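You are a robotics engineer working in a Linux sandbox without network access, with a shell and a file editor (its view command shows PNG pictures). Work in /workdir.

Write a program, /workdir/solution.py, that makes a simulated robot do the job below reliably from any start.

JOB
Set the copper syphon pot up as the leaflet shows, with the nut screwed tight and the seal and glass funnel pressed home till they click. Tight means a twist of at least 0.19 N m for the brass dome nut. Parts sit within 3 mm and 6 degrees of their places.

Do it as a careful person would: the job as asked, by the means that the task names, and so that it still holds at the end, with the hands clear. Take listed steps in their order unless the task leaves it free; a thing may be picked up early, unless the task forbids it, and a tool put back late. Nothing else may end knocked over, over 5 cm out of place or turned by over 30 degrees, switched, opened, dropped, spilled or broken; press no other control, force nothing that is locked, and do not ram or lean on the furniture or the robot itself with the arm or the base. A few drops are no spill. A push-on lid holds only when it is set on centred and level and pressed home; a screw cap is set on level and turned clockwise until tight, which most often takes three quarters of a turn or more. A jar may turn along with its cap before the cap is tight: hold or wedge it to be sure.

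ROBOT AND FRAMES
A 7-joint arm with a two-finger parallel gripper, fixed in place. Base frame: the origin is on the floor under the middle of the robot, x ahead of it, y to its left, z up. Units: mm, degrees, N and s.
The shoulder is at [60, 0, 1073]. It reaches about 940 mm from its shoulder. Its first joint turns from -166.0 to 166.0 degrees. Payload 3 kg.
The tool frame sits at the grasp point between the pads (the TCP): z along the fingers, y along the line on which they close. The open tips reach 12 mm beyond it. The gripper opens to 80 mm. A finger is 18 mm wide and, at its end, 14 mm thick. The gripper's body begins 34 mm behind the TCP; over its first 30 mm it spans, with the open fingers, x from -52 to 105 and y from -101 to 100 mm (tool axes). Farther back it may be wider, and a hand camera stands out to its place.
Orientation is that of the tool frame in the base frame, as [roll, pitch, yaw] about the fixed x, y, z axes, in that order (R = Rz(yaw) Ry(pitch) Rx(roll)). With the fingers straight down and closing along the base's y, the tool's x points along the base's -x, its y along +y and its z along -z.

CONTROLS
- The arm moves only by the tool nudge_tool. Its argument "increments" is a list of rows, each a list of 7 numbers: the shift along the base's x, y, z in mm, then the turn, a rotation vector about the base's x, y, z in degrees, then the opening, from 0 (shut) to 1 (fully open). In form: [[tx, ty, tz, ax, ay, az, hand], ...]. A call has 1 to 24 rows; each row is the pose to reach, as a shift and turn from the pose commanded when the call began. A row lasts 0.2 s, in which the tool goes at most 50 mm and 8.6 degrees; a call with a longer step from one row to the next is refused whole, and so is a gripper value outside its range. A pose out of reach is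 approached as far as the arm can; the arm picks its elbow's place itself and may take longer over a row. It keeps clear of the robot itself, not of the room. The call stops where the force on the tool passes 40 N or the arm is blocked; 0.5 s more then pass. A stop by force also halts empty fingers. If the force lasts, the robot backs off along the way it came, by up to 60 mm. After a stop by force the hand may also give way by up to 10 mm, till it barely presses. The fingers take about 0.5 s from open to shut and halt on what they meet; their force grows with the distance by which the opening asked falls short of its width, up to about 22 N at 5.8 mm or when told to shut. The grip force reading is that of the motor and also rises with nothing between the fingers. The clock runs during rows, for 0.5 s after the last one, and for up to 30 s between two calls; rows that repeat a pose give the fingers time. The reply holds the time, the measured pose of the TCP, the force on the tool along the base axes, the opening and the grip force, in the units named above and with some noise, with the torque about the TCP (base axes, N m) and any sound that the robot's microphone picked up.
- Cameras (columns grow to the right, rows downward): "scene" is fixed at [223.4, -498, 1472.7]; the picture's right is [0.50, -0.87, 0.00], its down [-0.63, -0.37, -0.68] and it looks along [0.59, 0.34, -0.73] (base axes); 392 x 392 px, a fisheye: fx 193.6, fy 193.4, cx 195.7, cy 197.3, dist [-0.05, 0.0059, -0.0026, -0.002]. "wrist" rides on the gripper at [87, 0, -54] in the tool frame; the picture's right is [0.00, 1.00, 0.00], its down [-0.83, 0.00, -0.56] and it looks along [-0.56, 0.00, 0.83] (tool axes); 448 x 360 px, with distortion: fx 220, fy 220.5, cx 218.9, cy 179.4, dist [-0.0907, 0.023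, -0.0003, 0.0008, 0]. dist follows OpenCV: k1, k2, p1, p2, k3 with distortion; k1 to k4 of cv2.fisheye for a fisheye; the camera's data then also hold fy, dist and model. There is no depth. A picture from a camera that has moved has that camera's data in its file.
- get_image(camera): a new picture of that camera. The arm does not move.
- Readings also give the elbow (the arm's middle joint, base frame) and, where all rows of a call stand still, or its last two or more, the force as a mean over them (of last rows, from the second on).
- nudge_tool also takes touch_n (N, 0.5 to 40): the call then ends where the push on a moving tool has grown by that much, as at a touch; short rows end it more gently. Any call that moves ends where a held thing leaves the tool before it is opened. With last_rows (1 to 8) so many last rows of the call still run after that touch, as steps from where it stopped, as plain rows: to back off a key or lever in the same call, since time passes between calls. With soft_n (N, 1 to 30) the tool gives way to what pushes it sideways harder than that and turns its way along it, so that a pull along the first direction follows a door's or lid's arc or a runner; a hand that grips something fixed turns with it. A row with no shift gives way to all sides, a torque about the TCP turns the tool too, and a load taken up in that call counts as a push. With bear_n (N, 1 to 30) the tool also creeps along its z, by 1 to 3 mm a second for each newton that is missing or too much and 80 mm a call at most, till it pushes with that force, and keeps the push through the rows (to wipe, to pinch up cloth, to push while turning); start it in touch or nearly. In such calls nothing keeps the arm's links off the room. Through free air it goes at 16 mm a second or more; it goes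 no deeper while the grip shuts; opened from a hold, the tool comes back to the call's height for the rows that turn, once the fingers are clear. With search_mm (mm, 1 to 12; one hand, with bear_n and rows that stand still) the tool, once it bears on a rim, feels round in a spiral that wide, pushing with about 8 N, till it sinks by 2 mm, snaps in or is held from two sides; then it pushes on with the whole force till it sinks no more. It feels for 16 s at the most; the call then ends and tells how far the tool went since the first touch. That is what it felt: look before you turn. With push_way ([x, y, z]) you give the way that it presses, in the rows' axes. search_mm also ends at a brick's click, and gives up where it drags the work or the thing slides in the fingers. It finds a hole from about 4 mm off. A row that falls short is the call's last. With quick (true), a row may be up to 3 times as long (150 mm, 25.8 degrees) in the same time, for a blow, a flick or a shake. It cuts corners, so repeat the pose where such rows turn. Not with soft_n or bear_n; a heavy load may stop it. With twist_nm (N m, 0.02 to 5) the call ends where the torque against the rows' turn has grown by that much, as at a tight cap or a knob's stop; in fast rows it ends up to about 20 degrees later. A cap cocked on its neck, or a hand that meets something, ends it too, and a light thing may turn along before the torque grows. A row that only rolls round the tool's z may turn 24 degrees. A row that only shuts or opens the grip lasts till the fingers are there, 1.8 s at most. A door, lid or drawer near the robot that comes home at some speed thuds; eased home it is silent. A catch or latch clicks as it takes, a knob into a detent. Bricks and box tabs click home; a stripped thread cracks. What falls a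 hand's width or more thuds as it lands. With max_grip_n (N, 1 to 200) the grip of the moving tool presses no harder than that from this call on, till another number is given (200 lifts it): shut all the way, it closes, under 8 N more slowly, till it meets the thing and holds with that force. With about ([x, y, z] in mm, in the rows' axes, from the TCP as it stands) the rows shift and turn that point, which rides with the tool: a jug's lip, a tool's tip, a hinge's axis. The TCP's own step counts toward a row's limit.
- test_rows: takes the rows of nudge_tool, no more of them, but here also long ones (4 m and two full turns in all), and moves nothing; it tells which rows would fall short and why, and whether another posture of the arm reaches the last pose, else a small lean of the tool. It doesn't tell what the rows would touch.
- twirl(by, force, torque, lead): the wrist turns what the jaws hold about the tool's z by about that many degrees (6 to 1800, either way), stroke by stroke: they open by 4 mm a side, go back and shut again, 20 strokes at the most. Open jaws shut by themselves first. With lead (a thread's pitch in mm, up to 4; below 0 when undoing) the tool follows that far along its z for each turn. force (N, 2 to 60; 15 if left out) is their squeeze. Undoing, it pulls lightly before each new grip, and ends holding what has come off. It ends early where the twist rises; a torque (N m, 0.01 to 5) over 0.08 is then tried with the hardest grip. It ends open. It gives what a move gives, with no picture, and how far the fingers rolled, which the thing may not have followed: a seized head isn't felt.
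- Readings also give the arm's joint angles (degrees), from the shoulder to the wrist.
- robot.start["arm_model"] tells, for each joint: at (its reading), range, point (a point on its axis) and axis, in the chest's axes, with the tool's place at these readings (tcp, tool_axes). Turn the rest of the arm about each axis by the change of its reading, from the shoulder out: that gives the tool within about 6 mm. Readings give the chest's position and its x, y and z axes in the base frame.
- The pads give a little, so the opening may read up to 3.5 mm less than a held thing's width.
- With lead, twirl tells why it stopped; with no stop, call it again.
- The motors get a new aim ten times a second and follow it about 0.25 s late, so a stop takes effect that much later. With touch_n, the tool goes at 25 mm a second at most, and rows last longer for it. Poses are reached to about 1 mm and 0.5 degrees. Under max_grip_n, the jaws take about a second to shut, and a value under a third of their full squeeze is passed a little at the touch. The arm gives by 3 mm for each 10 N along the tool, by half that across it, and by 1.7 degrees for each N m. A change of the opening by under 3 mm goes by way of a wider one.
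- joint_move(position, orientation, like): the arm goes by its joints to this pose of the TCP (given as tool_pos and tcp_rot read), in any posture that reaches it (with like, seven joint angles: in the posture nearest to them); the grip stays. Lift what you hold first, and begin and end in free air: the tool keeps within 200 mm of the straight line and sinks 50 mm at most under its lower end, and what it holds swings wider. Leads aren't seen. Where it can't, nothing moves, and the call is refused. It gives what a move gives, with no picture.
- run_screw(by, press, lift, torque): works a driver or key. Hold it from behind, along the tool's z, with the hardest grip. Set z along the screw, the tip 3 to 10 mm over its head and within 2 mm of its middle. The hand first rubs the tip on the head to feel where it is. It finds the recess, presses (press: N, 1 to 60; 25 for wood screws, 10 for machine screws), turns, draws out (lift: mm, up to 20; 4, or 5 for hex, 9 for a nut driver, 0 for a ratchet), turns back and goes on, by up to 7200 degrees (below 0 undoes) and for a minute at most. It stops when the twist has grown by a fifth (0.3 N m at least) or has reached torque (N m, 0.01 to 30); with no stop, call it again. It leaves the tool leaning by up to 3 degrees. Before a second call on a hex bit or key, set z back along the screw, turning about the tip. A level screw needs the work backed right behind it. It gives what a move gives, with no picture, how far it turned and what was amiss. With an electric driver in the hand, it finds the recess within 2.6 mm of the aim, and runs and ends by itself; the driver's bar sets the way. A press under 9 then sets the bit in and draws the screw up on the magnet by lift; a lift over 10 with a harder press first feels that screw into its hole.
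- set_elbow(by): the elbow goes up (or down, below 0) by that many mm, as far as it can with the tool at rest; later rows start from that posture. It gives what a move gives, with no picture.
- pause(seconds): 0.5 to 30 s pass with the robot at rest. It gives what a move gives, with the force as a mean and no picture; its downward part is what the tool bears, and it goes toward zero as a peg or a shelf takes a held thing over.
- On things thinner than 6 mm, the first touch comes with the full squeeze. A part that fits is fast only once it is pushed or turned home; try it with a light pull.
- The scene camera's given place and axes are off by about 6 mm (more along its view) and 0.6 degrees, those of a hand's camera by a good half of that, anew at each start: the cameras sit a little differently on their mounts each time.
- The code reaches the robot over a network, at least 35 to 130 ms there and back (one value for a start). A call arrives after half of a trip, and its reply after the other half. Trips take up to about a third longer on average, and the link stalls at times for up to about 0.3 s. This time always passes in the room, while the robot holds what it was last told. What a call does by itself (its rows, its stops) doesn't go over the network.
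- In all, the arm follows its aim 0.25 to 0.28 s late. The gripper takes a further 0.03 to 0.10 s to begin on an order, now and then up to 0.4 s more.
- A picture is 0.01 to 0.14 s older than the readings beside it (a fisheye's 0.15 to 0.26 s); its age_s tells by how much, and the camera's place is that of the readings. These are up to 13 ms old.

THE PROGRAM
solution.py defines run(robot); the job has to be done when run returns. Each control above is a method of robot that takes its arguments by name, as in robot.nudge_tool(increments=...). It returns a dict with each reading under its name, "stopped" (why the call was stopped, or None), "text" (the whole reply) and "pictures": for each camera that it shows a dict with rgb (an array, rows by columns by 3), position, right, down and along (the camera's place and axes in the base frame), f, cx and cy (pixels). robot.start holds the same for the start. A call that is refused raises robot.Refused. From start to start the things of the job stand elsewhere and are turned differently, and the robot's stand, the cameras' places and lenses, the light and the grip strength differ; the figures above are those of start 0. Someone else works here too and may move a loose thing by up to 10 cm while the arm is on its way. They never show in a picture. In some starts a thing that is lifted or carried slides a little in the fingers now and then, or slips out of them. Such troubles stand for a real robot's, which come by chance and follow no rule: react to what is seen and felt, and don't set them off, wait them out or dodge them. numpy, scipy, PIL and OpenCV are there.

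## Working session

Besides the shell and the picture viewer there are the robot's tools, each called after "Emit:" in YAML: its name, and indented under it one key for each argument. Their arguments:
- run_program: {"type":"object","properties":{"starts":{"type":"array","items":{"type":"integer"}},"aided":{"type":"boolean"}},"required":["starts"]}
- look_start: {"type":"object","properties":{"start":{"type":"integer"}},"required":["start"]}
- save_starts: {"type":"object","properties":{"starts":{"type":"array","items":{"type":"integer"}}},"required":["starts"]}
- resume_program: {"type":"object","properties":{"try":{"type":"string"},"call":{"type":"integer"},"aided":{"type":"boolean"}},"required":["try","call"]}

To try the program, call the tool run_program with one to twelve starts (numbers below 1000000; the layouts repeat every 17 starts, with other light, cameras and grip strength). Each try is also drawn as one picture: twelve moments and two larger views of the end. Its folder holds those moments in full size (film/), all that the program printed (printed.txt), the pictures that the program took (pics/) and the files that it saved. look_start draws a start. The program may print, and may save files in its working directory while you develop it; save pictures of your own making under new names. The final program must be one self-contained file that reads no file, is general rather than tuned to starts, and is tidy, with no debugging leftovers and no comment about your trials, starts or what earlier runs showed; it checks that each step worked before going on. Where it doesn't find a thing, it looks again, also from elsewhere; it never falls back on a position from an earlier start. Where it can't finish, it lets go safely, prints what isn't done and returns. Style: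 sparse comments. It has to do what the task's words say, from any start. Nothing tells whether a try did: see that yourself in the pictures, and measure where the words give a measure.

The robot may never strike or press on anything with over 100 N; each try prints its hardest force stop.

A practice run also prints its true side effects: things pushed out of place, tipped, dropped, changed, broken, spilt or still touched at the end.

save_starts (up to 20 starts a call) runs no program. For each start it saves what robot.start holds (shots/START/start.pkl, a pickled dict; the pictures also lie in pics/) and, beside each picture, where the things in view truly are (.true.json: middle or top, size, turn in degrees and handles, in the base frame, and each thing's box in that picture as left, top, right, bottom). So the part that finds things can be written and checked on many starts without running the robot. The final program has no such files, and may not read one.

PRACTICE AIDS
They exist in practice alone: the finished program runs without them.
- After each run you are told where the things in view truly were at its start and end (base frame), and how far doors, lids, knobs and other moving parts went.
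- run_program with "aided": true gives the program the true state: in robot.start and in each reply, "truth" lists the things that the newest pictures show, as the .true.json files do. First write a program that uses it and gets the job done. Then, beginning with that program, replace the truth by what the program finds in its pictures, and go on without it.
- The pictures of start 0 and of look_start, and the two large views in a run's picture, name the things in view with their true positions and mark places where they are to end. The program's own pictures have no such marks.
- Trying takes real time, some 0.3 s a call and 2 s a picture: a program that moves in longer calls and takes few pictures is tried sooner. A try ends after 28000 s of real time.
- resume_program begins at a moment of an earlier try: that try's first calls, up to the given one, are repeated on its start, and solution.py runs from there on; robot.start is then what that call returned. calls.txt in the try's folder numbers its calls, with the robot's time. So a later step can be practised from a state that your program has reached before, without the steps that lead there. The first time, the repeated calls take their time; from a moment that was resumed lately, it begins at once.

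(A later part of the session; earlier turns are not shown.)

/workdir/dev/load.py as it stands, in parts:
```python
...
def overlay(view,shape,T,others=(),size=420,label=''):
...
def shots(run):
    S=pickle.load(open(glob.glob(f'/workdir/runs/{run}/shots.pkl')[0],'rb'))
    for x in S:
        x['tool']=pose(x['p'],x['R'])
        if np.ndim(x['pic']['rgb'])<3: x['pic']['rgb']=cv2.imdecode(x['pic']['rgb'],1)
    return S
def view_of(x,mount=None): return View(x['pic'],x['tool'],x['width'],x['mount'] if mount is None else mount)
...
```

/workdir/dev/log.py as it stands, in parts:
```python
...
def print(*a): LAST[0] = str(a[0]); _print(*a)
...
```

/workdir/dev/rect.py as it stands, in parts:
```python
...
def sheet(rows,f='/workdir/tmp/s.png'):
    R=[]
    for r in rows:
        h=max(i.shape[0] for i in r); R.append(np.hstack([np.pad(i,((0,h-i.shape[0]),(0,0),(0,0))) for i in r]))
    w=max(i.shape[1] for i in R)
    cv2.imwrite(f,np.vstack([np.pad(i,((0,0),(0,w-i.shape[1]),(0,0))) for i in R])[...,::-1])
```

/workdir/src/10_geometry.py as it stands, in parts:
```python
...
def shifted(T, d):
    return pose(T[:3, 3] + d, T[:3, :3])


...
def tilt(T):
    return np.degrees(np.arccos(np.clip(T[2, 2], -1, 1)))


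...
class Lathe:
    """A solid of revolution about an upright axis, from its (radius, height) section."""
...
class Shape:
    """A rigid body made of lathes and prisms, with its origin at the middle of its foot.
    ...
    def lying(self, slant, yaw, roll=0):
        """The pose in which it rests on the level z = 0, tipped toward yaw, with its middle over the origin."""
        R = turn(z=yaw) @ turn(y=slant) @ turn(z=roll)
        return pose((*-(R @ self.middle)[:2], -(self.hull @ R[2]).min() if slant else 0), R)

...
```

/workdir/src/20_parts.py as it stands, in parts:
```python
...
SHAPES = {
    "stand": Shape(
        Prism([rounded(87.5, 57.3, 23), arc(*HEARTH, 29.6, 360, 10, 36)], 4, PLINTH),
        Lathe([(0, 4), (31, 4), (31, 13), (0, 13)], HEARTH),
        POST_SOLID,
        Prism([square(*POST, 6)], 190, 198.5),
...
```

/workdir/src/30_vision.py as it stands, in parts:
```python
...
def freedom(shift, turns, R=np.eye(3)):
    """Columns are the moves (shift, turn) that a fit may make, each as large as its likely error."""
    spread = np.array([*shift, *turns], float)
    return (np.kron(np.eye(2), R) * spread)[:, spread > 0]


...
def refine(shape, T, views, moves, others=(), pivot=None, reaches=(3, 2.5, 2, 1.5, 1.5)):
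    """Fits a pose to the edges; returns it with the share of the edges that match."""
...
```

View /workdir/tmp/s.png

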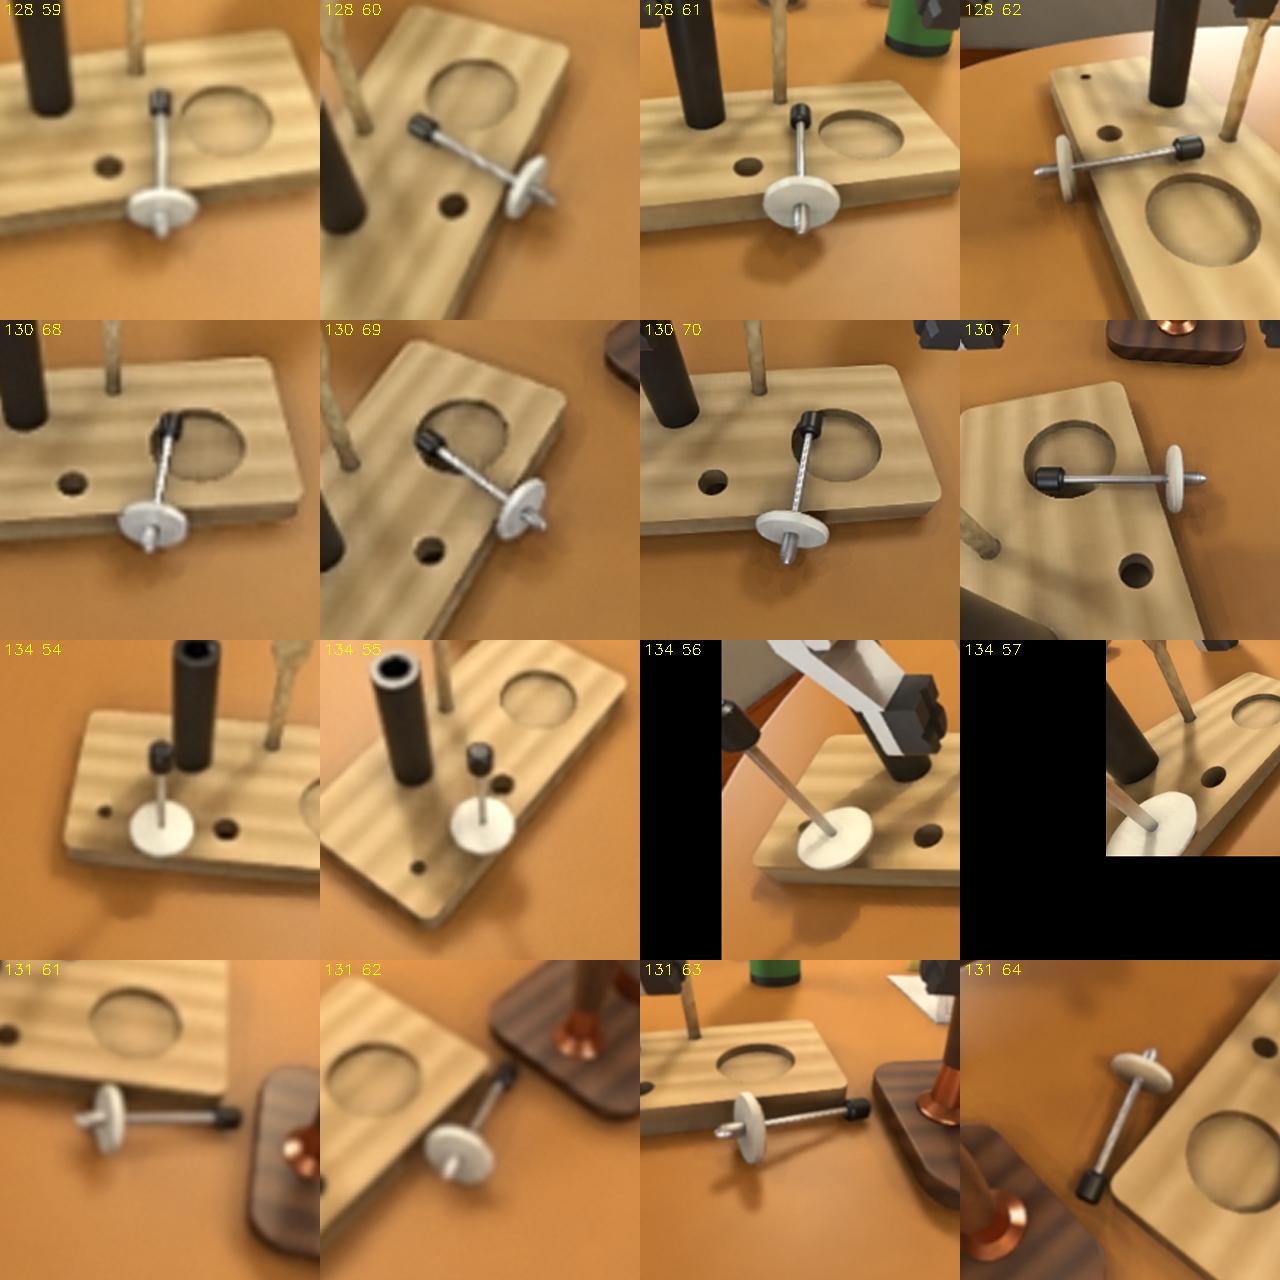

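```bash
cd /workdir; cat > /tmp/a.py <<'EOF'
exec(open('/workdir/dev/lay.py').read())
ims=[]
def mk(p): return Shape(Lathe([(0,0),(p[0]-1,0),(p[0],1),(p[0],p[1]),(p[2]-.8,p[1]),(p[2],p[1]+.8),(p[2],p[3]-.8),(p[2]-.8,p[3]),(p[4],p[8]),(p[4],p[5]),(p[6],p[5]),(p[6],p[7]-1.7),(p[6]-1.5,p[7]),(0,p[7])]))
S=shots('049_start131'); S2=shots('049_start130'); S3=shots('049_start136')
k=[i for i,x in enumerate(S3) if x['name']=='filter pick']
D=[([view_of(S[i]) for i in (63,64)],S[66]['places']['filter']),([view_of(S2[i]) for i in (70,71)],shifted(SHAPES['filter'].lying(91,50),(407,661,756))),([view_of(S3[i]) for i in (k[2]-2,k[2]-1,k[2])],S3[k[2]]['places']['filter']),([view_of(S3[i]) for i in k[:2]],S3[k[0]]['places']['filter'])]
def score(sh,draw=False):
    r=[]
    for V,T in D:
        T,q=refine(sh,T,V,freedom((2,2,2*(tilt(T)>9)),(4,4,4) if tilt(T)>9 else (0,0,0)),reaches=(6,4,3,2,1.5,1.5)); r.append(q)
        if draw: ims.extend(overlay(v,sh,T) for v in V[-1:])
    return np.array(r)
print(score(SHAPES['filter'],True))
p=np.array([3,16,18.7,19.5,2.4,81.3,6.7,95,20.]); best=score(mk(p)).mean()
for d in (.8,.5,.3):
    for i in range(9):
        for sg in (1,-1):
            while True:
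                q=p.copy(); q[i]+=sg*d; b=score(mk(q)).mean()
                if b>best+.002: p,best=q,b
                else: break
print(p,score(mk(p),True)); sheet(ims,4)
EOF
timeout 560 python3 /tmp/a.py
```

```text
[0.5  0.43 0.56 0.71]
[ 1.4 15.2 18.4 20.3  2.1 81.3  6.7 95.  21.3] [0.59 0.61 0.58 0.59]
```

View /workdir/tmp/s.png

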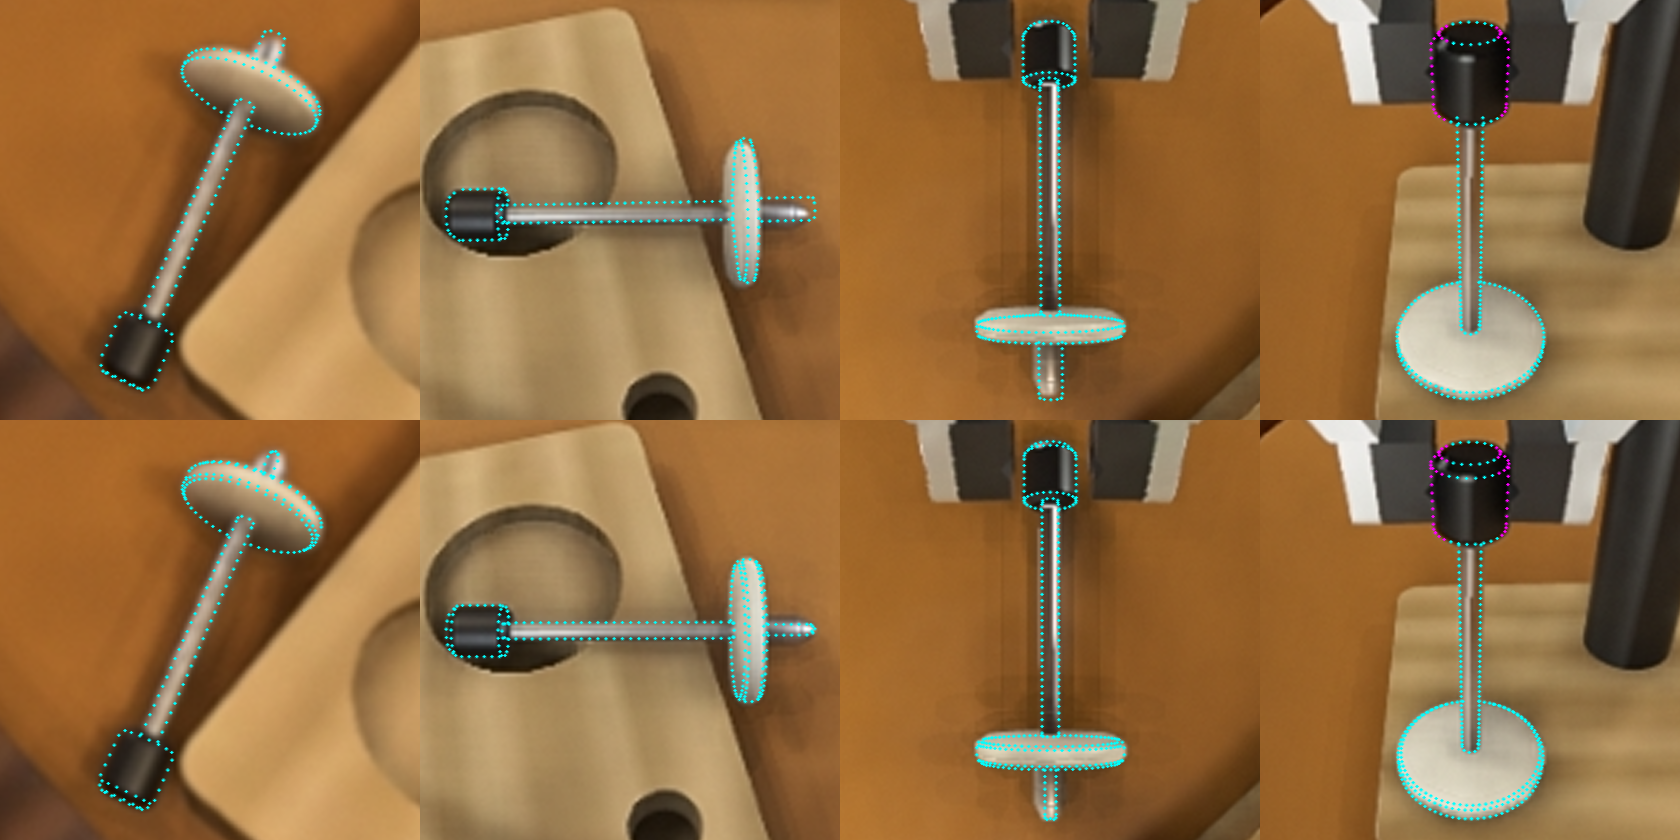

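```bash
cd /workdir && wc -l src/* && cat src/10_geometry.py src/20_parts.py
```

```text
  267 src/10_geometry.py
   63 src/20_parts.py
  195 src/30_vision.py
   54 src/35_calibration.py
  116 src/40_body.py
  118 src/50_arm.py
  141 src/60_bench.py
  251 src/65_scout.py
  227 src/70_job.py
  374 src/80_run.py
 1806 total
"""Assembles the copper syphon pot in the order of its leaflet.

Parts are found by matching the edges of their shapes to hand-camera pictures.
Poses are 4 x 4 matrices in the base frame; units are mm, degrees and N.
"""
import copy
import functools
import itertools

import cv2
import numpy as np
from scipy.optimize import least_squares
from scipy.spatial.transform import Rotation

UP = np.array([0.0, 0.0, 1.0])


# ---------------------------------------------------------------- geometry

def norm(v):
    return np.linalg.norm(v, axis=-1)


def unit(v):
    v = np.asarray(v, float)
    return v / np.maximum(norm(v), 1e-9)[..., None]


def turn(x=0.0, y=0.0, z=0.0):
    return Rotation.from_rotvec([x, y, z], degrees=True).as_matrix()


def rotvec(R):
    return Rotation.from_matrix(R).as_rotvec(degrees=True)


def pose(p=(0, 0, 0), R=None):
    T = np.eye(4)
    T[:3, 3] = p
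    if R is not None:
        T[:3, :3] = R
    return T


def inv(T):
    return pose(-T[:3, :3].T @ T[:3, 3], T[:3, :3].T)


def apply(T, points):
    return np.asarray(points, float) @ T[:3, :3].T + T[:3, 3]


def shifted(T, d):
    return pose(T[:3, 3] + d, T[:3, :3])


def raised(T, height):
    return shifted(T, UP * height)


def blend(A, B, s):
    R = turn(*(s * rotvec(B[:3, :3] @ A[:3, :3].T))) @ A[:3, :3]
    return pose(A[:3, 3] + s * (B[:3, 3] - A[:3, 3]), R)


def apart(A, B):
    return norm(A[:3, 3] - B[:3, 3]), norm(rotvec(A[:3, :3] @ B[:3, :3].T))


def heading(v):
    return np.degrees(np.arctan2(v[1], v[0]))


def tipping(T):
    """The rotation vector that takes the upright to the pose's z axis."""
    return unit(np.cross(UP, T[:3, 2])) * tilt(T)


def wrap(angle, period=360.0):
    return (angle + period / 2) % period - period / 2


def tilt(T):
    return np.degrees(np.arccos(np.clip(T[2, 2], -1, 1)))


def arc(x, y, r, start, end, n):
    a = np.radians(np.linspace(start, end, n))
    return list(zip(x + r * np.cos(a), y + r * np.sin(a)))


def rounded(x, y, r):
    corners = ((x - r, y - r), (r - x, y - r), (r - x, r - y), (x - r, r - y))
    return [p for k, c in enumerate(corners) for p in arc(*c, r, 90 * k, 90 * k + 90, 6)]


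def square(x, y, half):
    return [(x - half, y - half), (x + half, y - half), (x + half, y + half), (x - half, y + half)]


def subdivide(lengths, step):
    """Evenly spaced samples on several stretches: the stretch of each and the fraction along it."""
    count = np.maximum(1, np.round(np.asarray(lengths) / step).astype(int))
    index = np.repeat(np.arange(len(count)), count)
    return index, (np.arange(len(index)) - (np.cumsum(count) - count)[index] + 0.5) / count[index]


class Outline:
    """Closed plane loops, with the material on their left, and their signed distance."""
    RES = 4

    def __init__(self, loops):
        loops = [np.array(loop, float) for loop in loops]
        self.a = np.vstack(loops)
        self.d = np.vstack([np.roll(loop, -1, 0) - loop for loop in loops])
        self.n = unit(self.d[:, ::-1] * [1, -1])
        self.n_before = np.vstack([unit((loop - np.roll(loop, 1, 0))[:, ::-1] * [1, -1]) for loop in loops])
        self.crease = (self.n * self.n_before).sum(1) < 0.8
        self.lo, self.hi = self.a.min(0) - 12, self.a.max(0) + 12
        solid = np.zeros((np.ceil((self.hi - self.lo) * self.RES).astype(int) + 2)[::-1], np.uint8)
        cv2.fillPoly(solid, [np.round((loop - self.lo) * self.RES * 16).astype(np.int32) for loop in loops], 1, shift=4)
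        outside, inside = (cv2.distanceTransform(m, cv2.DIST_L2, 5) for m in (1 - solid, solid))
        self.table = (outside - np.maximum(inside - 1, 0)) / self.RES

    def distance(self, a, b):
        ca, cb = np.clip(a, self.lo[0], self.hi[0]), np.clip(b, self.lo[1], self.hi[1])
        d = self.table[((cb - self.lo[1]) * self.RES + 0.5).astype(int), ((ca - self.lo[0]) * self.RES + 0.5).astype(int)]
        return d + 0.8 * np.hypot(a - ca, b - cb)


class Lathe:
    """A solid of revolution about an upright axis, from its (radius, height) section."""

    def __init__(self, section, at=(0, 0), glass=False):
        self.at, self.glass = np.array([*at, 0.0]), glass
        self.outline = Outline([section])
        mirrored = [(-r, z) for r, z in section[-2:0:-1]] if section[0][0] == 0 else []
        self.section = Outline([list(section) + mirrored])
        r, z = self.outline.a.T
        self.box = self.at + [[-r.max(), -r.max(), z.min()], [r.max(), r.max(), z.max()]]

    def distance(self, P):
        return self.section.distance(np.hypot(P[:, 0] - self.at[0], P[:, 1] - self.at[1]), P[:, 2])

    def place(self, rz, angle):
        return self.at + np.c_[rz[:, 0] * np.cos(angle), rz[:, 0] * np.sin(angle), rz[:, 1]]

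    def skin(self, step):
        o = self.outline
        k, s = subdivide(norm(o.d), step)
        rz = np.vstack([o.a[k] + s[:, None] * o.d[k], o.a])
        k, s = subdivide(2 * np.pi * rz[:, 0], step)
        return self.place(rz[k], 2 * np.pi * s)

    def edges(self, eye, step):
        o, e = self.outline, eye - self.at
        reach, bearing = np.hypot(e[0], e[1]) + 1e-6, np.arctan2(e[1], e[0])
        k, s = subdivide(2 * np.pi * o.a[:, 0], step)
        angle = 2 * np.pi * s
        sight = np.c_[reach * np.cos(angle - bearing), np.full(len(k), e[2])] - o.a[k]
        front, before = (sight * o.n[k]).sum(1) > 0, (sight * o.n_before[k]).sum(1) > 0
        keep = ((front != before) | (o.crease[k] & front)) & (o.a[k, 0] > 0)
        angle = angle[keep]
        points = [self.place(o.a[k[keep]], angle)]
        tangents = [np.c_[-np.sin(angle), np.cos(angle), 0 * angle]]
        k, s = subdivide(norm(o.d), step)
        rz = o.a[k] + s[:, None] * o.d[k]
        cosine = (rz[:, 0] - o.n[k, 1] * (e[2] - rz[:, 1]) / (o.n[k, 0] + 1e-9)) / reach
        keep = (abs(cosine) < 1) & (o.n[k, 0] > 0)
        for side in (1, -1):
            angle = bearing + side * np.arccos(cosine[keep])
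            points.append(self.place(rz[keep], angle))
            tangents.append(self.place(unit(o.d[k[keep]]), angle) - self.at)
        return np.vstack(points), np.vstack(tangents)


class Prism:
    """Plane loops drawn out from one height to another."""
    glass = False

    def __init__(self, loops, low, high, axes=(0, 1, 2)):
        self.outline, self.low, self.high = Outline(loops), low, high
        self.frame = np.eye(3)[list(axes)]
        self.box = np.c_[[self.outline.a.min(0), self.outline.a.max(0)], [low, high]] @ self.frame

    def distance(self, P):
        a, b, c = (P @ self.frame.T).T
        flat, high = self.outline.distance(a, b), np.maximum(self.low - c, c - self.high)
        return np.hypot(np.maximum(flat, 0), np.maximum(high, 0)) + np.minimum(np.maximum(flat, high), 0)

    def skin(self, step):
        o = self.outline
        k, s = subdivide(norm(o.d), step)
        rim = np.vstack([o.a[k] + s[:, None] * o.d[k], o.a])
        grid = np.mgrid[o.lo[0]:o.hi[0]:step, o.lo[1]:o.hi[1]:step].reshape(2, -1).T
        face = grid[o.distance(*grid.T) < 0]
        levels = np.linspace(self.low, self.high, int((self.high - self.low) / step) + 2)
        layers = [(rim, z) for z in levels] + [(face, self.low), (face, self.high)]
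        return np.vstack([np.c_[p, np.full(len(p), z)] for p, z in layers]) @ self.frame

    def edges(self, eye, step):
        o, e = self.outline, self.frame @ eye
        k, s = subdivide(norm(o.d), step)
        rim, along = o.a[k] + s[:, None] * o.d[k], np.c_[unit(o.d[k]), 0 * s]
        facing = ((e[:2] - rim) * o.n[k]).sum(1) > 0
        points, tangents = [], []
        for z, open_face in ((self.low, e[2] < self.low), (self.high, e[2] > self.high)):
            keep = facing | open_face
            points.append(np.c_[rim[keep], np.full(keep.sum(), z)])
            tangents.append(along[keep])
        front, before = ((e[:2] - o.a) * o.n).sum(1) > 0, ((e[:2] - o.a) * o.n_before).sum(1) > 0
        corners = o.a[(front != before) | (o.crease & front)]
        k, s = subdivide(np.full(len(corners), self.high - self.low), step)
        points.append(np.c_[corners[k], self.low + s * (self.high - self.low)])
        tangents.append(np.tile(UP, (len(k), 1)))
        return np.vstack(points) @ self.frame, np.vstack(tangents) @ self.frame


class Shape:
    """A rigid body made of lathes and prisms, with its origin at the middle of its foot.

    Fallen, it rests on its core, at one of its rolls, and is taken up between the two heights of a waist.
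    """

    def __init__(self, *solids, core=None, waists=None, rolls=(0,)):
        self.solids, self.rolls = solids, rolls
        self.hull = np.vstack([s.skin(4) for s in ([core] if core else solids)])
        widest = self.hull[norm(self.hull[:, :2]) > norm(self.hull[:, :2]).max() - 0.3, 2]
        self.waists = waists or [(widest.min(), widest.max())]
        corners = np.vstack([s.box for s in solids])
        self.lo, self.hi = corners.min(0), corners.max(0)
        self.middle, self.radius = (self.lo + self.hi) / 2, norm(self.hi - self.lo) / 2
        self.round = all(isinstance(s, Lathe) for s in solids)
        skin = np.vstack([s.skin(7) for s in solids])
        self.skin = skin[self.distance(skin) > -1]

    def distance(self, P, opaque=False):
        d = np.full(len(P), 1e3)
        for solid in self.solids:
            if not (opaque and solid.glass):
                d = np.minimum(d, solid.distance(P))
        return d

    @functools.lru_cache(None)
    def lying(self, slant, yaw, roll=0):
        """The pose in which it rests on the level z = 0, tipped toward yaw, with its middle over the origin."""
        R = turn(z=yaw) @ turn(y=slant) @ turn(z=roll)
        return pose((*-(R @ self.middle)[:2], -(self.hull @ R[2]).min() if slant else 0), R)

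    def hides(self, P, eye, margin):
        """Which points are behind this body, as seen from the eye."""
        way, far = unit(eye - P), norm(eye - P)
        slabs = (np.array([self.lo - 2, self.hi + 2])[:, None] - P) / (way + 1e-9)
        t, end = np.maximum(slabs.min(0).max(1), 1.0), np.minimum(slabs.max(0).min(1), far)
        hidden, live = np.zeros(len(P), bool), np.flatnonzero(t < end)
        while len(live):
            d = self.distance(P[live] + t[live, None] * way[live], opaque=True)
            hidden[live[d < margin]] = True
            t[live] += np.maximum(d, 1.5)
            live = live[(d >= margin) & (t[live] < end[live])]
        return hidden

    def edges(self, eye, step):
        P, D = (np.vstack(part) for part in zip(*(s.edges(eye, step) for s in self.solids)))
        keep = ~self.hides(P, eye, -0.3)
        return P[keep], D[keep]


# ---------------------------------------------------------------- the parts

TABLE_HEIGHT = 750.0
POST, HEARTH, TUBE, CRADLE = (-58, 0), (18, 0), (68, 36), (-40, 20)
PLINTH, BOARD_TOP = 18.0, 20.0
LEVELS = np.array([0, PLINTH, BOARD_TOP])
FORK_OUTLINE = (arc(0, 0, 13.8, 40, 320, 15) + arc(76, 0, 32.8, 195.8, 318, 12) + [(93, -21)]
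                + arc(76, 0, 23.8, -62, -298, 20) + [(93, 21)] + arc(76, 0, 32.8, 42, 164.2, 12))
PADDLE = [(-4.5, 84), (4.5, 84), (11, 104), (11, 132), (8, 138.5), (3, 140), (-3, 140), (-8, 138.5), (-11, 132), (-11, 104)]
POST_SOLID = Lathe([(0, 18), (15.5, 18), (15.5, 21), (10, 26), (8.2, 44), (11.6, 75), (12.4, 105), (12, 134), (8.1, 168),
                    (8.1, 187), (12.8, 187), (12.8, 190), (0, 190)], POST)
CRADLE_SOLID = Lathe([(8, 20), (13.5, 20), (13.5, 120), (8, 120)], CRADLE)

SHAPES = {
    "stand": Shape(
        Prism([rounded(87.5, 57.3, 23), arc(*HEARTH, 29.6, 360, 10, 36)], 4, PLINTH),
        Lathe([(0, 4), (31, 4), (31, 13), (0, 13)], HEARTH),
        POST_SOLID,
        Prism([square(*POST, 6)], 190, 198.5),
        Lathe([(0, 198), (3.9, 198), (3.9, 208), (2.9, 209.2), (0, 209.2)], POST),
        Lathe([(7, 18), (9.3, 18), (9.3, 60), (7, 60)], TUBE)),
    "board": Shape(Prism([rounded(115, 56, 8)], 0, BOARD_TOP), CRADLE_SOLID),
    "burner": Shape(Lathe([(0, 0), (26.8, 0), (28, 1.2), (28, 24), (24.4, 24), (24.4, 29), (23.4, 31.4), (18.2, 33.8),
                           (13.2, 34.6), (13.2, 38.2), (8.6, 38.2), (7.5, 36.5), (7.5, 18), (0, 18)])),
    "wick holder": Shape(Lathe([(0, 0), (6.5, 0), (6.5, 14), (11, 14), (11, 24.1), (5.4, 24.1), (5.4, 33.7), (3.7, 33.7),
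                                (3.7, 38.5), (0, 38.5)])),
    "snuffer": Shape(Lathe([(0, 19), (7.4, 19), (7.4, 0), (9.9, 0), (9.9, 18), (8.8, 20.2), (6.7, 22), (3, 22.8), (0, 23)])),
    "windscreen": Shape(Lathe([(25.4, 0), (28.1, 0), (28.1, 54), (25.4, 54)])),
    "fork arm": Shape(Prism([FORK_OUTLINE, square(0, 0, 6.5)[::-1]], 0, 8.9)),
    "nut": Shape(Lathe([(0, 12), (4.8, 12), (4.8, 0), (10.7, 0), (13, 2.4), (13, 14.5), (12.1, 16.9), (9.3, 20.2), (4.6, 21.9),
                        (0, 22)]), core=Lathe([(0, 0), (9, 0), (9, 12), (13, 12), (13, 17), (9, 22), (0, 22)])),
    "globe": Shape(
        Lathe([(0, 0)] + arc(0, 39, 39.8, -75, 62, 14) + [(18.3, 93), (0, 93)], glass=True),
        Lathe([(16.8, 93.5), (22.2, 93.5), (22.2, 100.5), (27.8, 100.5), (27.8, 112), (16.8, 112)]), waists=[(100.5, 112)]),
    "seal": Shape(Lathe([(7.6, 0), (13.7, 0), (16, 11), (20.7, 11), (20.7, 20.1), (9.6, 20.1), (7.6, 17.8)])),
    "funnel": Shape(
        Lathe([(0, 0), (6.7, 0), (6.7, 98), (0, 98)], glass=True),
        Lathe([(0, 98), (12.8, 98), (12.8, 107), (0, 107)]),
        Lathe([(7, 107), (12, 107), (22, 110), (30, 116), (34, 124), (35.9, 135), (35.9, 209.3), (34, 209.3), (33.6, 134),
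               (32, 125), (27.5, 118.5), (21, 113), (7, 109)], glass=True),
        Lathe(np.add(rounded(1.3, 1.65, 0.9), (35, 209.3)))),
    "filter": Shape(Lathe([(0, 0), (3, 0), (3, 16.5), (18.7, 16.5), (18.7, 19), (2.4, 21), (2.4, 81.3), (6.7, 81.3), (6.7, 93),
                           (5.2, 95), (0, 95)]), waists=[(81.3, 93), (22, 80), (16.5, 19)]),
    "lid": Shape(Lathe([(0, 0), (31, 0), (31, 7.3), (37.4, 7.3), (37.4, 9.8), (25.2, 13.1), (10, 15), (4.8, 16), (4.8, 17.6),
                        (8.3, 17.6), (8.3, 27.3), (0, 27.3)])),
    "stirrer": Shape(Lathe([(0, 0), (5, 0), (5, 85), (0, 85)]), Prism([PADDLE], -2, 2, axes=(0, 2, 1)),
                     waists=[(108, 132), (0, 83)], rolls=(0, 90)),
}
ON_BOARD = {"wick holder": (-14, -34, 6), "globe": (60, -12, 12), "funnel": (*CRADLE, 22), "filter": (-92, -28, 5),
            "stirrer": (14, 36, 3)}
RACKED = {"filter": (*CRADLE, 103.5), "stirrer": (*CRADLE, 25)}
ON_TABLE = ["windscreen", "burner", "lid", "fork arm", "seal", "nut", "snuffer"]
# The slants at which a loose part can lie, each with the greatest slant from which it settles there.
RESTS = {"windscreen": {0: 32, 90: 180}, "burner": {0: 45, 90: 100, 146: 150, 180: 180}, "lid": {0: 75, 149: 152, 180: 180},
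         "fork arm": {0: 180}, "seal": {0: 33, 58: 75, 90: 100, 180: 180}, "nut": {0: 30, 72: 82, 90: 102, 180: 180},
         "snuffer": {0: 24, 90: 104, 180: 180}, "wick holder": {0: 18, 72: 80, 90: 105, 117: 180},
         "globe": {0: 25, 100: 180}, "filter": {86: 90, 99: 180}, "stirrer": {88: 180}}
LEANS = {name: range(18, min(180, max(rests) + 27), 18) for name, rests in RESTS.items()}  # against something else
LEANS["fork arm"] = (-18, -9, 9, 18)
COPPER = (0.53, -0.56)  # logarithms of red and of blue over green
TINTS = {"burner": COPPER, "lid": COPPER, "fork arm": COPPER, "windscreen": (0.3, -0.3), "seal": (0.85, -0.25),
         "nut": (0.29, -0.8), "snuffer": (0.11, -0.11)}
```

```bash
cd /workdir && cat src/30_vision.py src/35_calibration.py
```

```text
# ---------------------------------------------------------------- vision

FINGER = [(0, 12), (0, -6), (6, -8), (12, -20), (0, -26), (0, -36), (26, -36), (26, -23), (14, -4), (14, 12)]


def sample(image, uv):
    flat = uv.reshape(-1, 2).astype(np.float32)
    rows = -(-len(flat) // 4096)
    grid = np.zeros((rows * 4096, 2), np.float32) if rows > 1 else np.zeros((max(1, len(flat)), 2), np.float32)
    grid[:len(flat)] = flat
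    values = cv2.remap(image, grid.reshape(max(rows, 1), -1, 2), None, cv2.INTER_LINEAR)
    return values.reshape(len(grid), -1)[:len(flat)].reshape(*uv.shape[:-1], -1 if len(flat) else 3)


class View:
    """One hand-camera picture with its edge fields and the pose it was taken from."""

    def __init__(self, picture, tool, width, mount):
        self.rgb, self.tool, self.width = np.asarray(picture["rgb"]), tool, width
        self.focal = np.array([picture["f"], picture.get("fy", picture["f"])])
        self.centre = np.array([picture["cx"], picture["cy"]])
        self.dist = np.array(picture["dist"], float)
        self.image = cv2.GaussianBlur(self.rgb.astype(np.float32), (0, 0), 0.6)
        gx, gy = (cv2.Scharr(self.image, -1, *d, scale=1 / 32) for d in ((1, 0), (0, 1)))
        tensor = 0
        for weights in ((0.58, 0.58, 0.58), (1.4, -1.4, 0), (0.6, 0.6, -1.2)):
            x, y = gx @ np.float32(weights), gy @ np.float32(weights)
            tensor = tensor + np.dstack([x * x - y * y, 2 * x * y, x * x + y * y])
        self.floor = (2.5 + 0.045 * cv2.GaussianBlur(self.image.mean(2), (0, 0), 6)) ** 2
        self.tensor = tensor / self.floor[..., None]
        self.remount(mount)

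    def remount(self, mount):
        self.camera = self.tool @ mount
        self.eye = self.camera[:3, 3]
        self.free = np.ones(self.rgb.shape[:2], np.uint8)
        for side, k in itertools.product((1, -1), ((0, 1, 2, 8, 9), (2, 3, 7, 8), (3, 4, 5, 6, 7))):
            corners = [(x, side * (self.width / 2 + FINGER[i][0]), FINGER[i][1]) for i in k for x in (-10, 10)]
            cv2.fillConvexPoly(self.free, cv2.convexHull(self.project(apply(self.tool, corners)).round().astype(np.int32)), 0)
        self.free[int(self.project(apply(self.tool, [(20, -50, -36)]))[0, 1]):] = 0
        self.free = cv2.erode(self.free, np.ones((5, 5), np.uint8), borderValue=0)
        field = self.tensor[..., :2] / (self.tensor[..., 2:] + 1)
        self.field = np.dstack([field, np.ones_like(self.floor)]) * self.free[..., None]

    def without(self, things):
        """The same view with the edges of these known things blanked."""
        view, keep = copy.copy(self), np.ones(self.rgb.shape[:2], np.uint8)
        for shape, place in things:
            for uv in self.project(self.outline(shape, place)[0]).round().astype(int).tolist():
                cv2.circle(keep, uv, 2, 0, -1)
        view.tensor, view.field = self.tensor * keep[..., None], self.field * np.dstack([keep, keep, np.ones_like(keep)])
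        return view

    def project(self, points):
        c = (points - self.eye) @ self.camera[:3, :3]
        depth = np.maximum(c[..., 2], 1e-3)
        x, y = np.clip(c[..., 0] / depth, -3, 3), np.clip(c[..., 1] / depth, -3, 3)
        k1, k2, p1, p2 = self.dist[:4]
        r2 = x * x + y * y
        gain = 1 + r2 * (k1 + r2 * k2)
        u = x * gain + 2 * p1 * x * y + p2 * (r2 + 2 * x * x)
        v = y * gain + 2 * p2 * x * y + p1 * (r2 + 2 * y * y)
        return np.stack([u, v], -1) * self.focal + self.centre

    def rays(self, uv):
        """Unit rays in the camera's own axes."""
        K = np.array([[self.focal[0], 0, self.centre[0]], [0, self.focal[1], self.centre[1]], [0, 0, 1]])
        flat = cv2.undistortPointsIter(np.array(uv, float).reshape(-1, 1, 2), K, self.dist, None, None, (3, 30, 1e-9))
        return unit(np.c_[flat[:, 0], np.ones(len(flat))])

    def sees(self, points):
        return sample(self.field, self.project(points))[..., 2] > 0.99

    def outline(self, shape, T, others=(), spacing=2.5):
        """The body's unhidden edge points, with their normals in the picture."""
        step = max(0.8, spacing * norm(apply(T, shape.middle) - self.eye) / self.focal[0])
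        P, D = shape.edges(apply(inv(T), self.eye), step)
        P, D = apply(T, P), D @ T[:3, :3].T
        for other, place in others:
            back = inv(place)
            keep = ~other.hides(apply(back, P), apply(back, self.eye), 0.3)
            P, D = P[keep], D[keep]
        return self.with_normals(P, D)

    def with_normals(self, P, D):
        along = self.project(P + 0.1 * D) - self.project(P)
        keep = norm(along) > 0.025 * self.focal[0] / norm(P - self.eye)
        return P[keep], unit(along[keep])[:, ::-1] * [1, -1]

    def nearest_edges(self, P, normals, reach):
        """For each point, the offset in pixels to the picture's edge along its normal, and a weight."""
        steps = np.arange(-reach - 0.5, reach + 0.6, 0.5)
        t = sample(self.tensor, self.project(P)[:, None] + steps[:, None] * normals[:, None])
        x, y = normals.T[:, :, None]
        aligned = t[..., 0] * (x * x - y * y) + t[..., 1] * 2 * x * y
        power = np.sqrt(np.maximum(aligned + t[..., 2], 0) / 2)
        before, here, after = power[:, :-2], power[:, 1:-1], power[:, 2:]
        merit = (np.maximum(aligned, 0) / (t[..., 2] + 1))[:, 1:-1] * ((here >= before) & (here > after))
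        best = (merit * (1 + here) ** 0.3 * np.exp(-(steps[1:-1] / reach) ** 2)).argmax(1)
        at = np.arange(len(P)), best
        fine = 0.25 * (after[at] - before[at]) / np.maximum(2 * here[at] - before[at] - after[at], 1e-6)
        return steps[1:-1][best] + np.clip(fine, -0.25, 0.25), merit[at]


def freedom(shift, turns, R=np.eye(3)):
    """Columns are the moves (shift, turn) that a fit may make, each as large as its likely error."""
    spread = np.array([*shift, *turns], float)
    return (np.kron(np.eye(2), R) * spread)[:, spread > 0]


def moved(T, move, pivot):
    R = turn(*move[3:])
    return pose(pivot + move[:3] + R @ (T[:3, 3] - pivot), R @ T[:3, :3])


def slopes(view, P, normals, pivot):
    """How far each edge point moves along its normal for each mm and degree of the body's motion."""
    uv = view.project(P)
    g = np.stack([((view.project(P + 0.05 * e) - uv) * normals).sum(1) / 0.05 for e in np.eye(3)], 1)
    return np.c_[g, np.radians(np.cross(P - pivot, g))]


def refine(shape, T, views, moves, others=(), pivot=None, reaches=(3, 2.5, 2, 1.5, 1.5)):
    """Fits a pose to the edges; returns it with the share of the edges that match."""
    prior, pivot = T, shape.middle if pivot is None else pivot
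    for reach in reaches:
        centre, J, r, w, unseen = apply(T, pivot), [], [], [], 0
        for view in views:
            P, normals = view.outline(shape, T, others)
            keep = view.sees(P)
            unseen += (~keep).sum() / len(views)
            if keep.sum() > 4:
                offset, weight = view.nearest_edges(P[keep], normals[keep], reach)
                J.append(slopes(view, P[keep], normals[keep], centre) @ moves)
                r.append(offset)
                w.append(weight)
        if not J:
            return T, 0.0
        J, r, w = np.vstack(J), np.concatenate(r), np.concatenate(w)
        gone = np.linalg.pinv(moves) @ np.r_[centre - apply(prior, pivot), rotvec(T[:3, :3] @ prior[:3, :3].T)]
        x = np.zeros(len(gone))
        for scale in (reach, reach / 2, reach / 3, reach / 3):
            weight = 0.5 * w / (1 + ((r - J @ x) / scale) ** 2)
            x = np.linalg.solve((J.T * weight) @ J + np.eye(len(x)), (J.T * weight) @ r - gone)
        T = moved(T, moves @ x, centre)
    return T, (np.minimum(1, 2 * w) * np.exp(-(r - J @ x) ** 2)).sum() / (len(r) + 0.2 * unseen + 5)


def scan(shape, views, centre, reach, step, attitudes, vacant, count):
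    """The poses on a level grid at which the shape's edges agree best with the pictures."""
    block = np.r_[np.mgrid[-5:6, -5:6].reshape(2, -1), np.zeros((1, 121))].T * step
    n = max(0, int(np.ceil(reach / step / 11 - 0.5)))
    cells = centre + np.r_[np.mgrid[-n:n + 1, -n:n + 1].reshape(2, -1), np.zeros((1, (2 * n + 1) ** 2))].T * 11 * step
    cells = cells[norm(cells - centre) < reach + 7 * step]
    cells = cells[vacant((cells[:, None] + block).reshape(-1, 3)).reshape(len(cells), -1).any(1)]
    if not len(cells):
        return []
    (sums, counts), outlines = np.zeros((2, len(cells), len(attitudes), len(block))), {}
    for view in views:
        far = norm(centre - view.eye)
        field = cv2.GaussianBlur(view.field, (0, 0), 0.3 + 0.35 * step * view.focal[0] / far)
        for i in np.flatnonzero(view.sees(cells[:, None] + block).any(1)):
            for k, T in enumerate(attitudes):
                eye = apply(inv(T), view.eye - cells[i]) - shape.middle
                key = (*np.round(5 * unit(eye)), round(2 * np.log(norm(eye))))
                if key not in outlines:
                    P, D = shape.edges(shape.middle + unit(key[:3]) * np.exp(key[3] / 2), shape.radius / 12)
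                    some = np.linspace(0, len(P) - 1, min(len(P), 90)).astype(int)
                    outlines[key] = P[some], D[some]
                P, D = outlines[key]
                P, normals = view.with_normals(cells[i] + apply(T, P), D @ T[:3, :3].T)
                f, (x, y) = sample(field, view.project(P + block[:, None])), normals.T
                sums[i, k] += (f[..., 0] @ (x * x - y * y) + f[..., 1] @ (2 * x * y)) / max(len(P), 1)
                counts[i, k] += f[..., 2].sum(1) / max(len(P), 1)
    merit = sums / (counts + 0.25 * len(views))
    spots, spins, merit = (cells[:, None] + block).reshape(-1, 3), merit.argmax(1).ravel(), merit.max(1).ravel()
    merit[(norm(spots - centre) > reach + step) | ~vacant(spots)] = 0
    found = []
    while len(found) < count and merit.max() > 0:
        best = merit.argmax()
        found.append(shifted(attitudes[spins[best]], spots[best]))
        merit[norm(spots - spots[best]) < 2.5 * step] = 0
    return found


def fade(miss, play, scale):
    return np.exp(-(max(0, abs(miss) - play) / scale) ** 2)


def tint(shape, T, views):
    points = apply(T, shape.middle + (shape.skin - shape.middle) * (0.7 if shape.round else 1))
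    colours = np.vstack([sample(view.image, view.project(points))[view.sees(points)] for view in views]) + 4
    return np.median(np.log(colours[:, [0, 2]] / colours[:, [1]]), 0) if len(colours) else np.zeros(2)


# ---------------------------------------------------------------- the camera's true seat

FINGER_EDGES = np.array([
    [(9, 12.7, 9.25), (9, 0, 8.9)], [(9, 9.3, -5.9), (9, 9.15, 6.7)], [(9, 14.3, -6.1), (9, 14.2, 6.7)],
    [(-9, 8, -5.9), (-9, 1.6, -5.7)], [(9, 7.7, -6.05), (9, 0.1, -6)], [(9, 26.5, -22.3), (9, 17.1, -8.5)],
    [(9, 18.1, -21.9), (9, 9.7, -9)], [(-7.5, 8.55, -5.75), (7, 7.5, -6.7)], [(-9, 15.7, -21.5), (-9, 8.9, -8.4)]])


def landmarks(view):
    gray = cv2.resize(cv2.cvtColor(view.rgb, cv2.COLOR_RGB2GRAY), None, fx=2, fy=2, interpolation=cv2.INTER_CUBIC)
    mask = cv2.resize(cv2.erode(view.free, np.ones((7, 7), np.uint8)), None, fx=2, fy=2)
    points, marks = cv2.SIFT_create(contrastThreshold=0.015, enable_precise_upscale=True).detectAndCompute(gray, mask)
    return (view.rays([(np.array(p.pt) - 0.5) / 2 for p in points]), marks) if len(points) > 8 else None


def finger_misses(view, reach):
    """Rows of how the fingers' edges miss those in the picture: slopes for a move of the camera, then the offset."""
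    edges = FINGER_EDGES + [0, view.width / 2, 0]
    start, end = apply(view.tool, np.vstack([edges, edges * [1, -1, 1]])).swapaxes(0, 1)
    k, s = subdivide(norm(end - start), 1.0)
    P, normals = view.with_normals(start[k] + s[:, None] * (end - start)[k], unit(end - start)[k])
    offset, weight = view.nearest_edges(P, normals, reach)
    return np.c_[slopes(view, P, normals, view.eye) @ np.kron(np.eye(2), view.camera[:3, :3]), offset][weight > 0.5]


def calibrate(views, mount):
    """The mount with which rays to the same landmark meet and the fingers show where they are."""
    found = [(k, marks) for k, marks in enumerate(map(landmarks, views)) if marks]
    pairs = [(i, j, *rays_i[best.queryIdx], *rays_j[best.trainIdx])
             for (i, (rays_i, marks_i)), (j, (rays_j, marks_j)) in itertools.combinations(found, 2)
             for best, second in cv2.BFMatcher().knnMatch(marks_i, marks_j, k=2) if best.distance < 0.72 * second.distance]
    if len(pairs) < 100:
        raise Trouble("too little is seen to check the camera")
    pairs, tools = np.array(pairs), np.array([view.tool for view in views])

    def misses(x, pairs, fingers):
        cameras = tools @ mount @ pose(x[:3], turn(*x[3:]))
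        A, B = cameras[pairs[:, 0].astype(int)], cameras[pairs[:, 1].astype(int)]
        a, b = np.einsum("nij,nj->ni", A[:, :3, :3], pairs[:, 2:5]), np.einsum("nij,nj->ni", B[:, :3, :3], pairs[:, 5:])
        across_a, across_b = np.cross(B[:, :3, 3] - A[:, :3, 3], a), np.cross(B[:, :3, 3] - A[:, :3, 3], b)
        rays = views[0].focal[0] * (across_a * b).sum(1) / np.hypot(norm(across_a), norm(across_b))
        return np.r_[rays, fingers @ np.r_[x, 1]]

    none = np.zeros((0, 7))
    for scale, reach in ((3, 0), (1, 0), (1, 4), (0.5, 2.5), (0.3, 1.5)):
        near = pairs[abs(misses(np.zeros(6), pairs, none)) < 4 * scale]
        fingers = np.vstack([finger_misses(view, reach) for view in views]) if reach else none
        x = least_squares(misses, np.zeros(6), args=(near, fingers), loss="cauchy", f_scale=scale).x
        mount = mount @ pose(x[:3], turn(*x[3:]))
        for view in views:
            view.remount(mount)
    return mount
```

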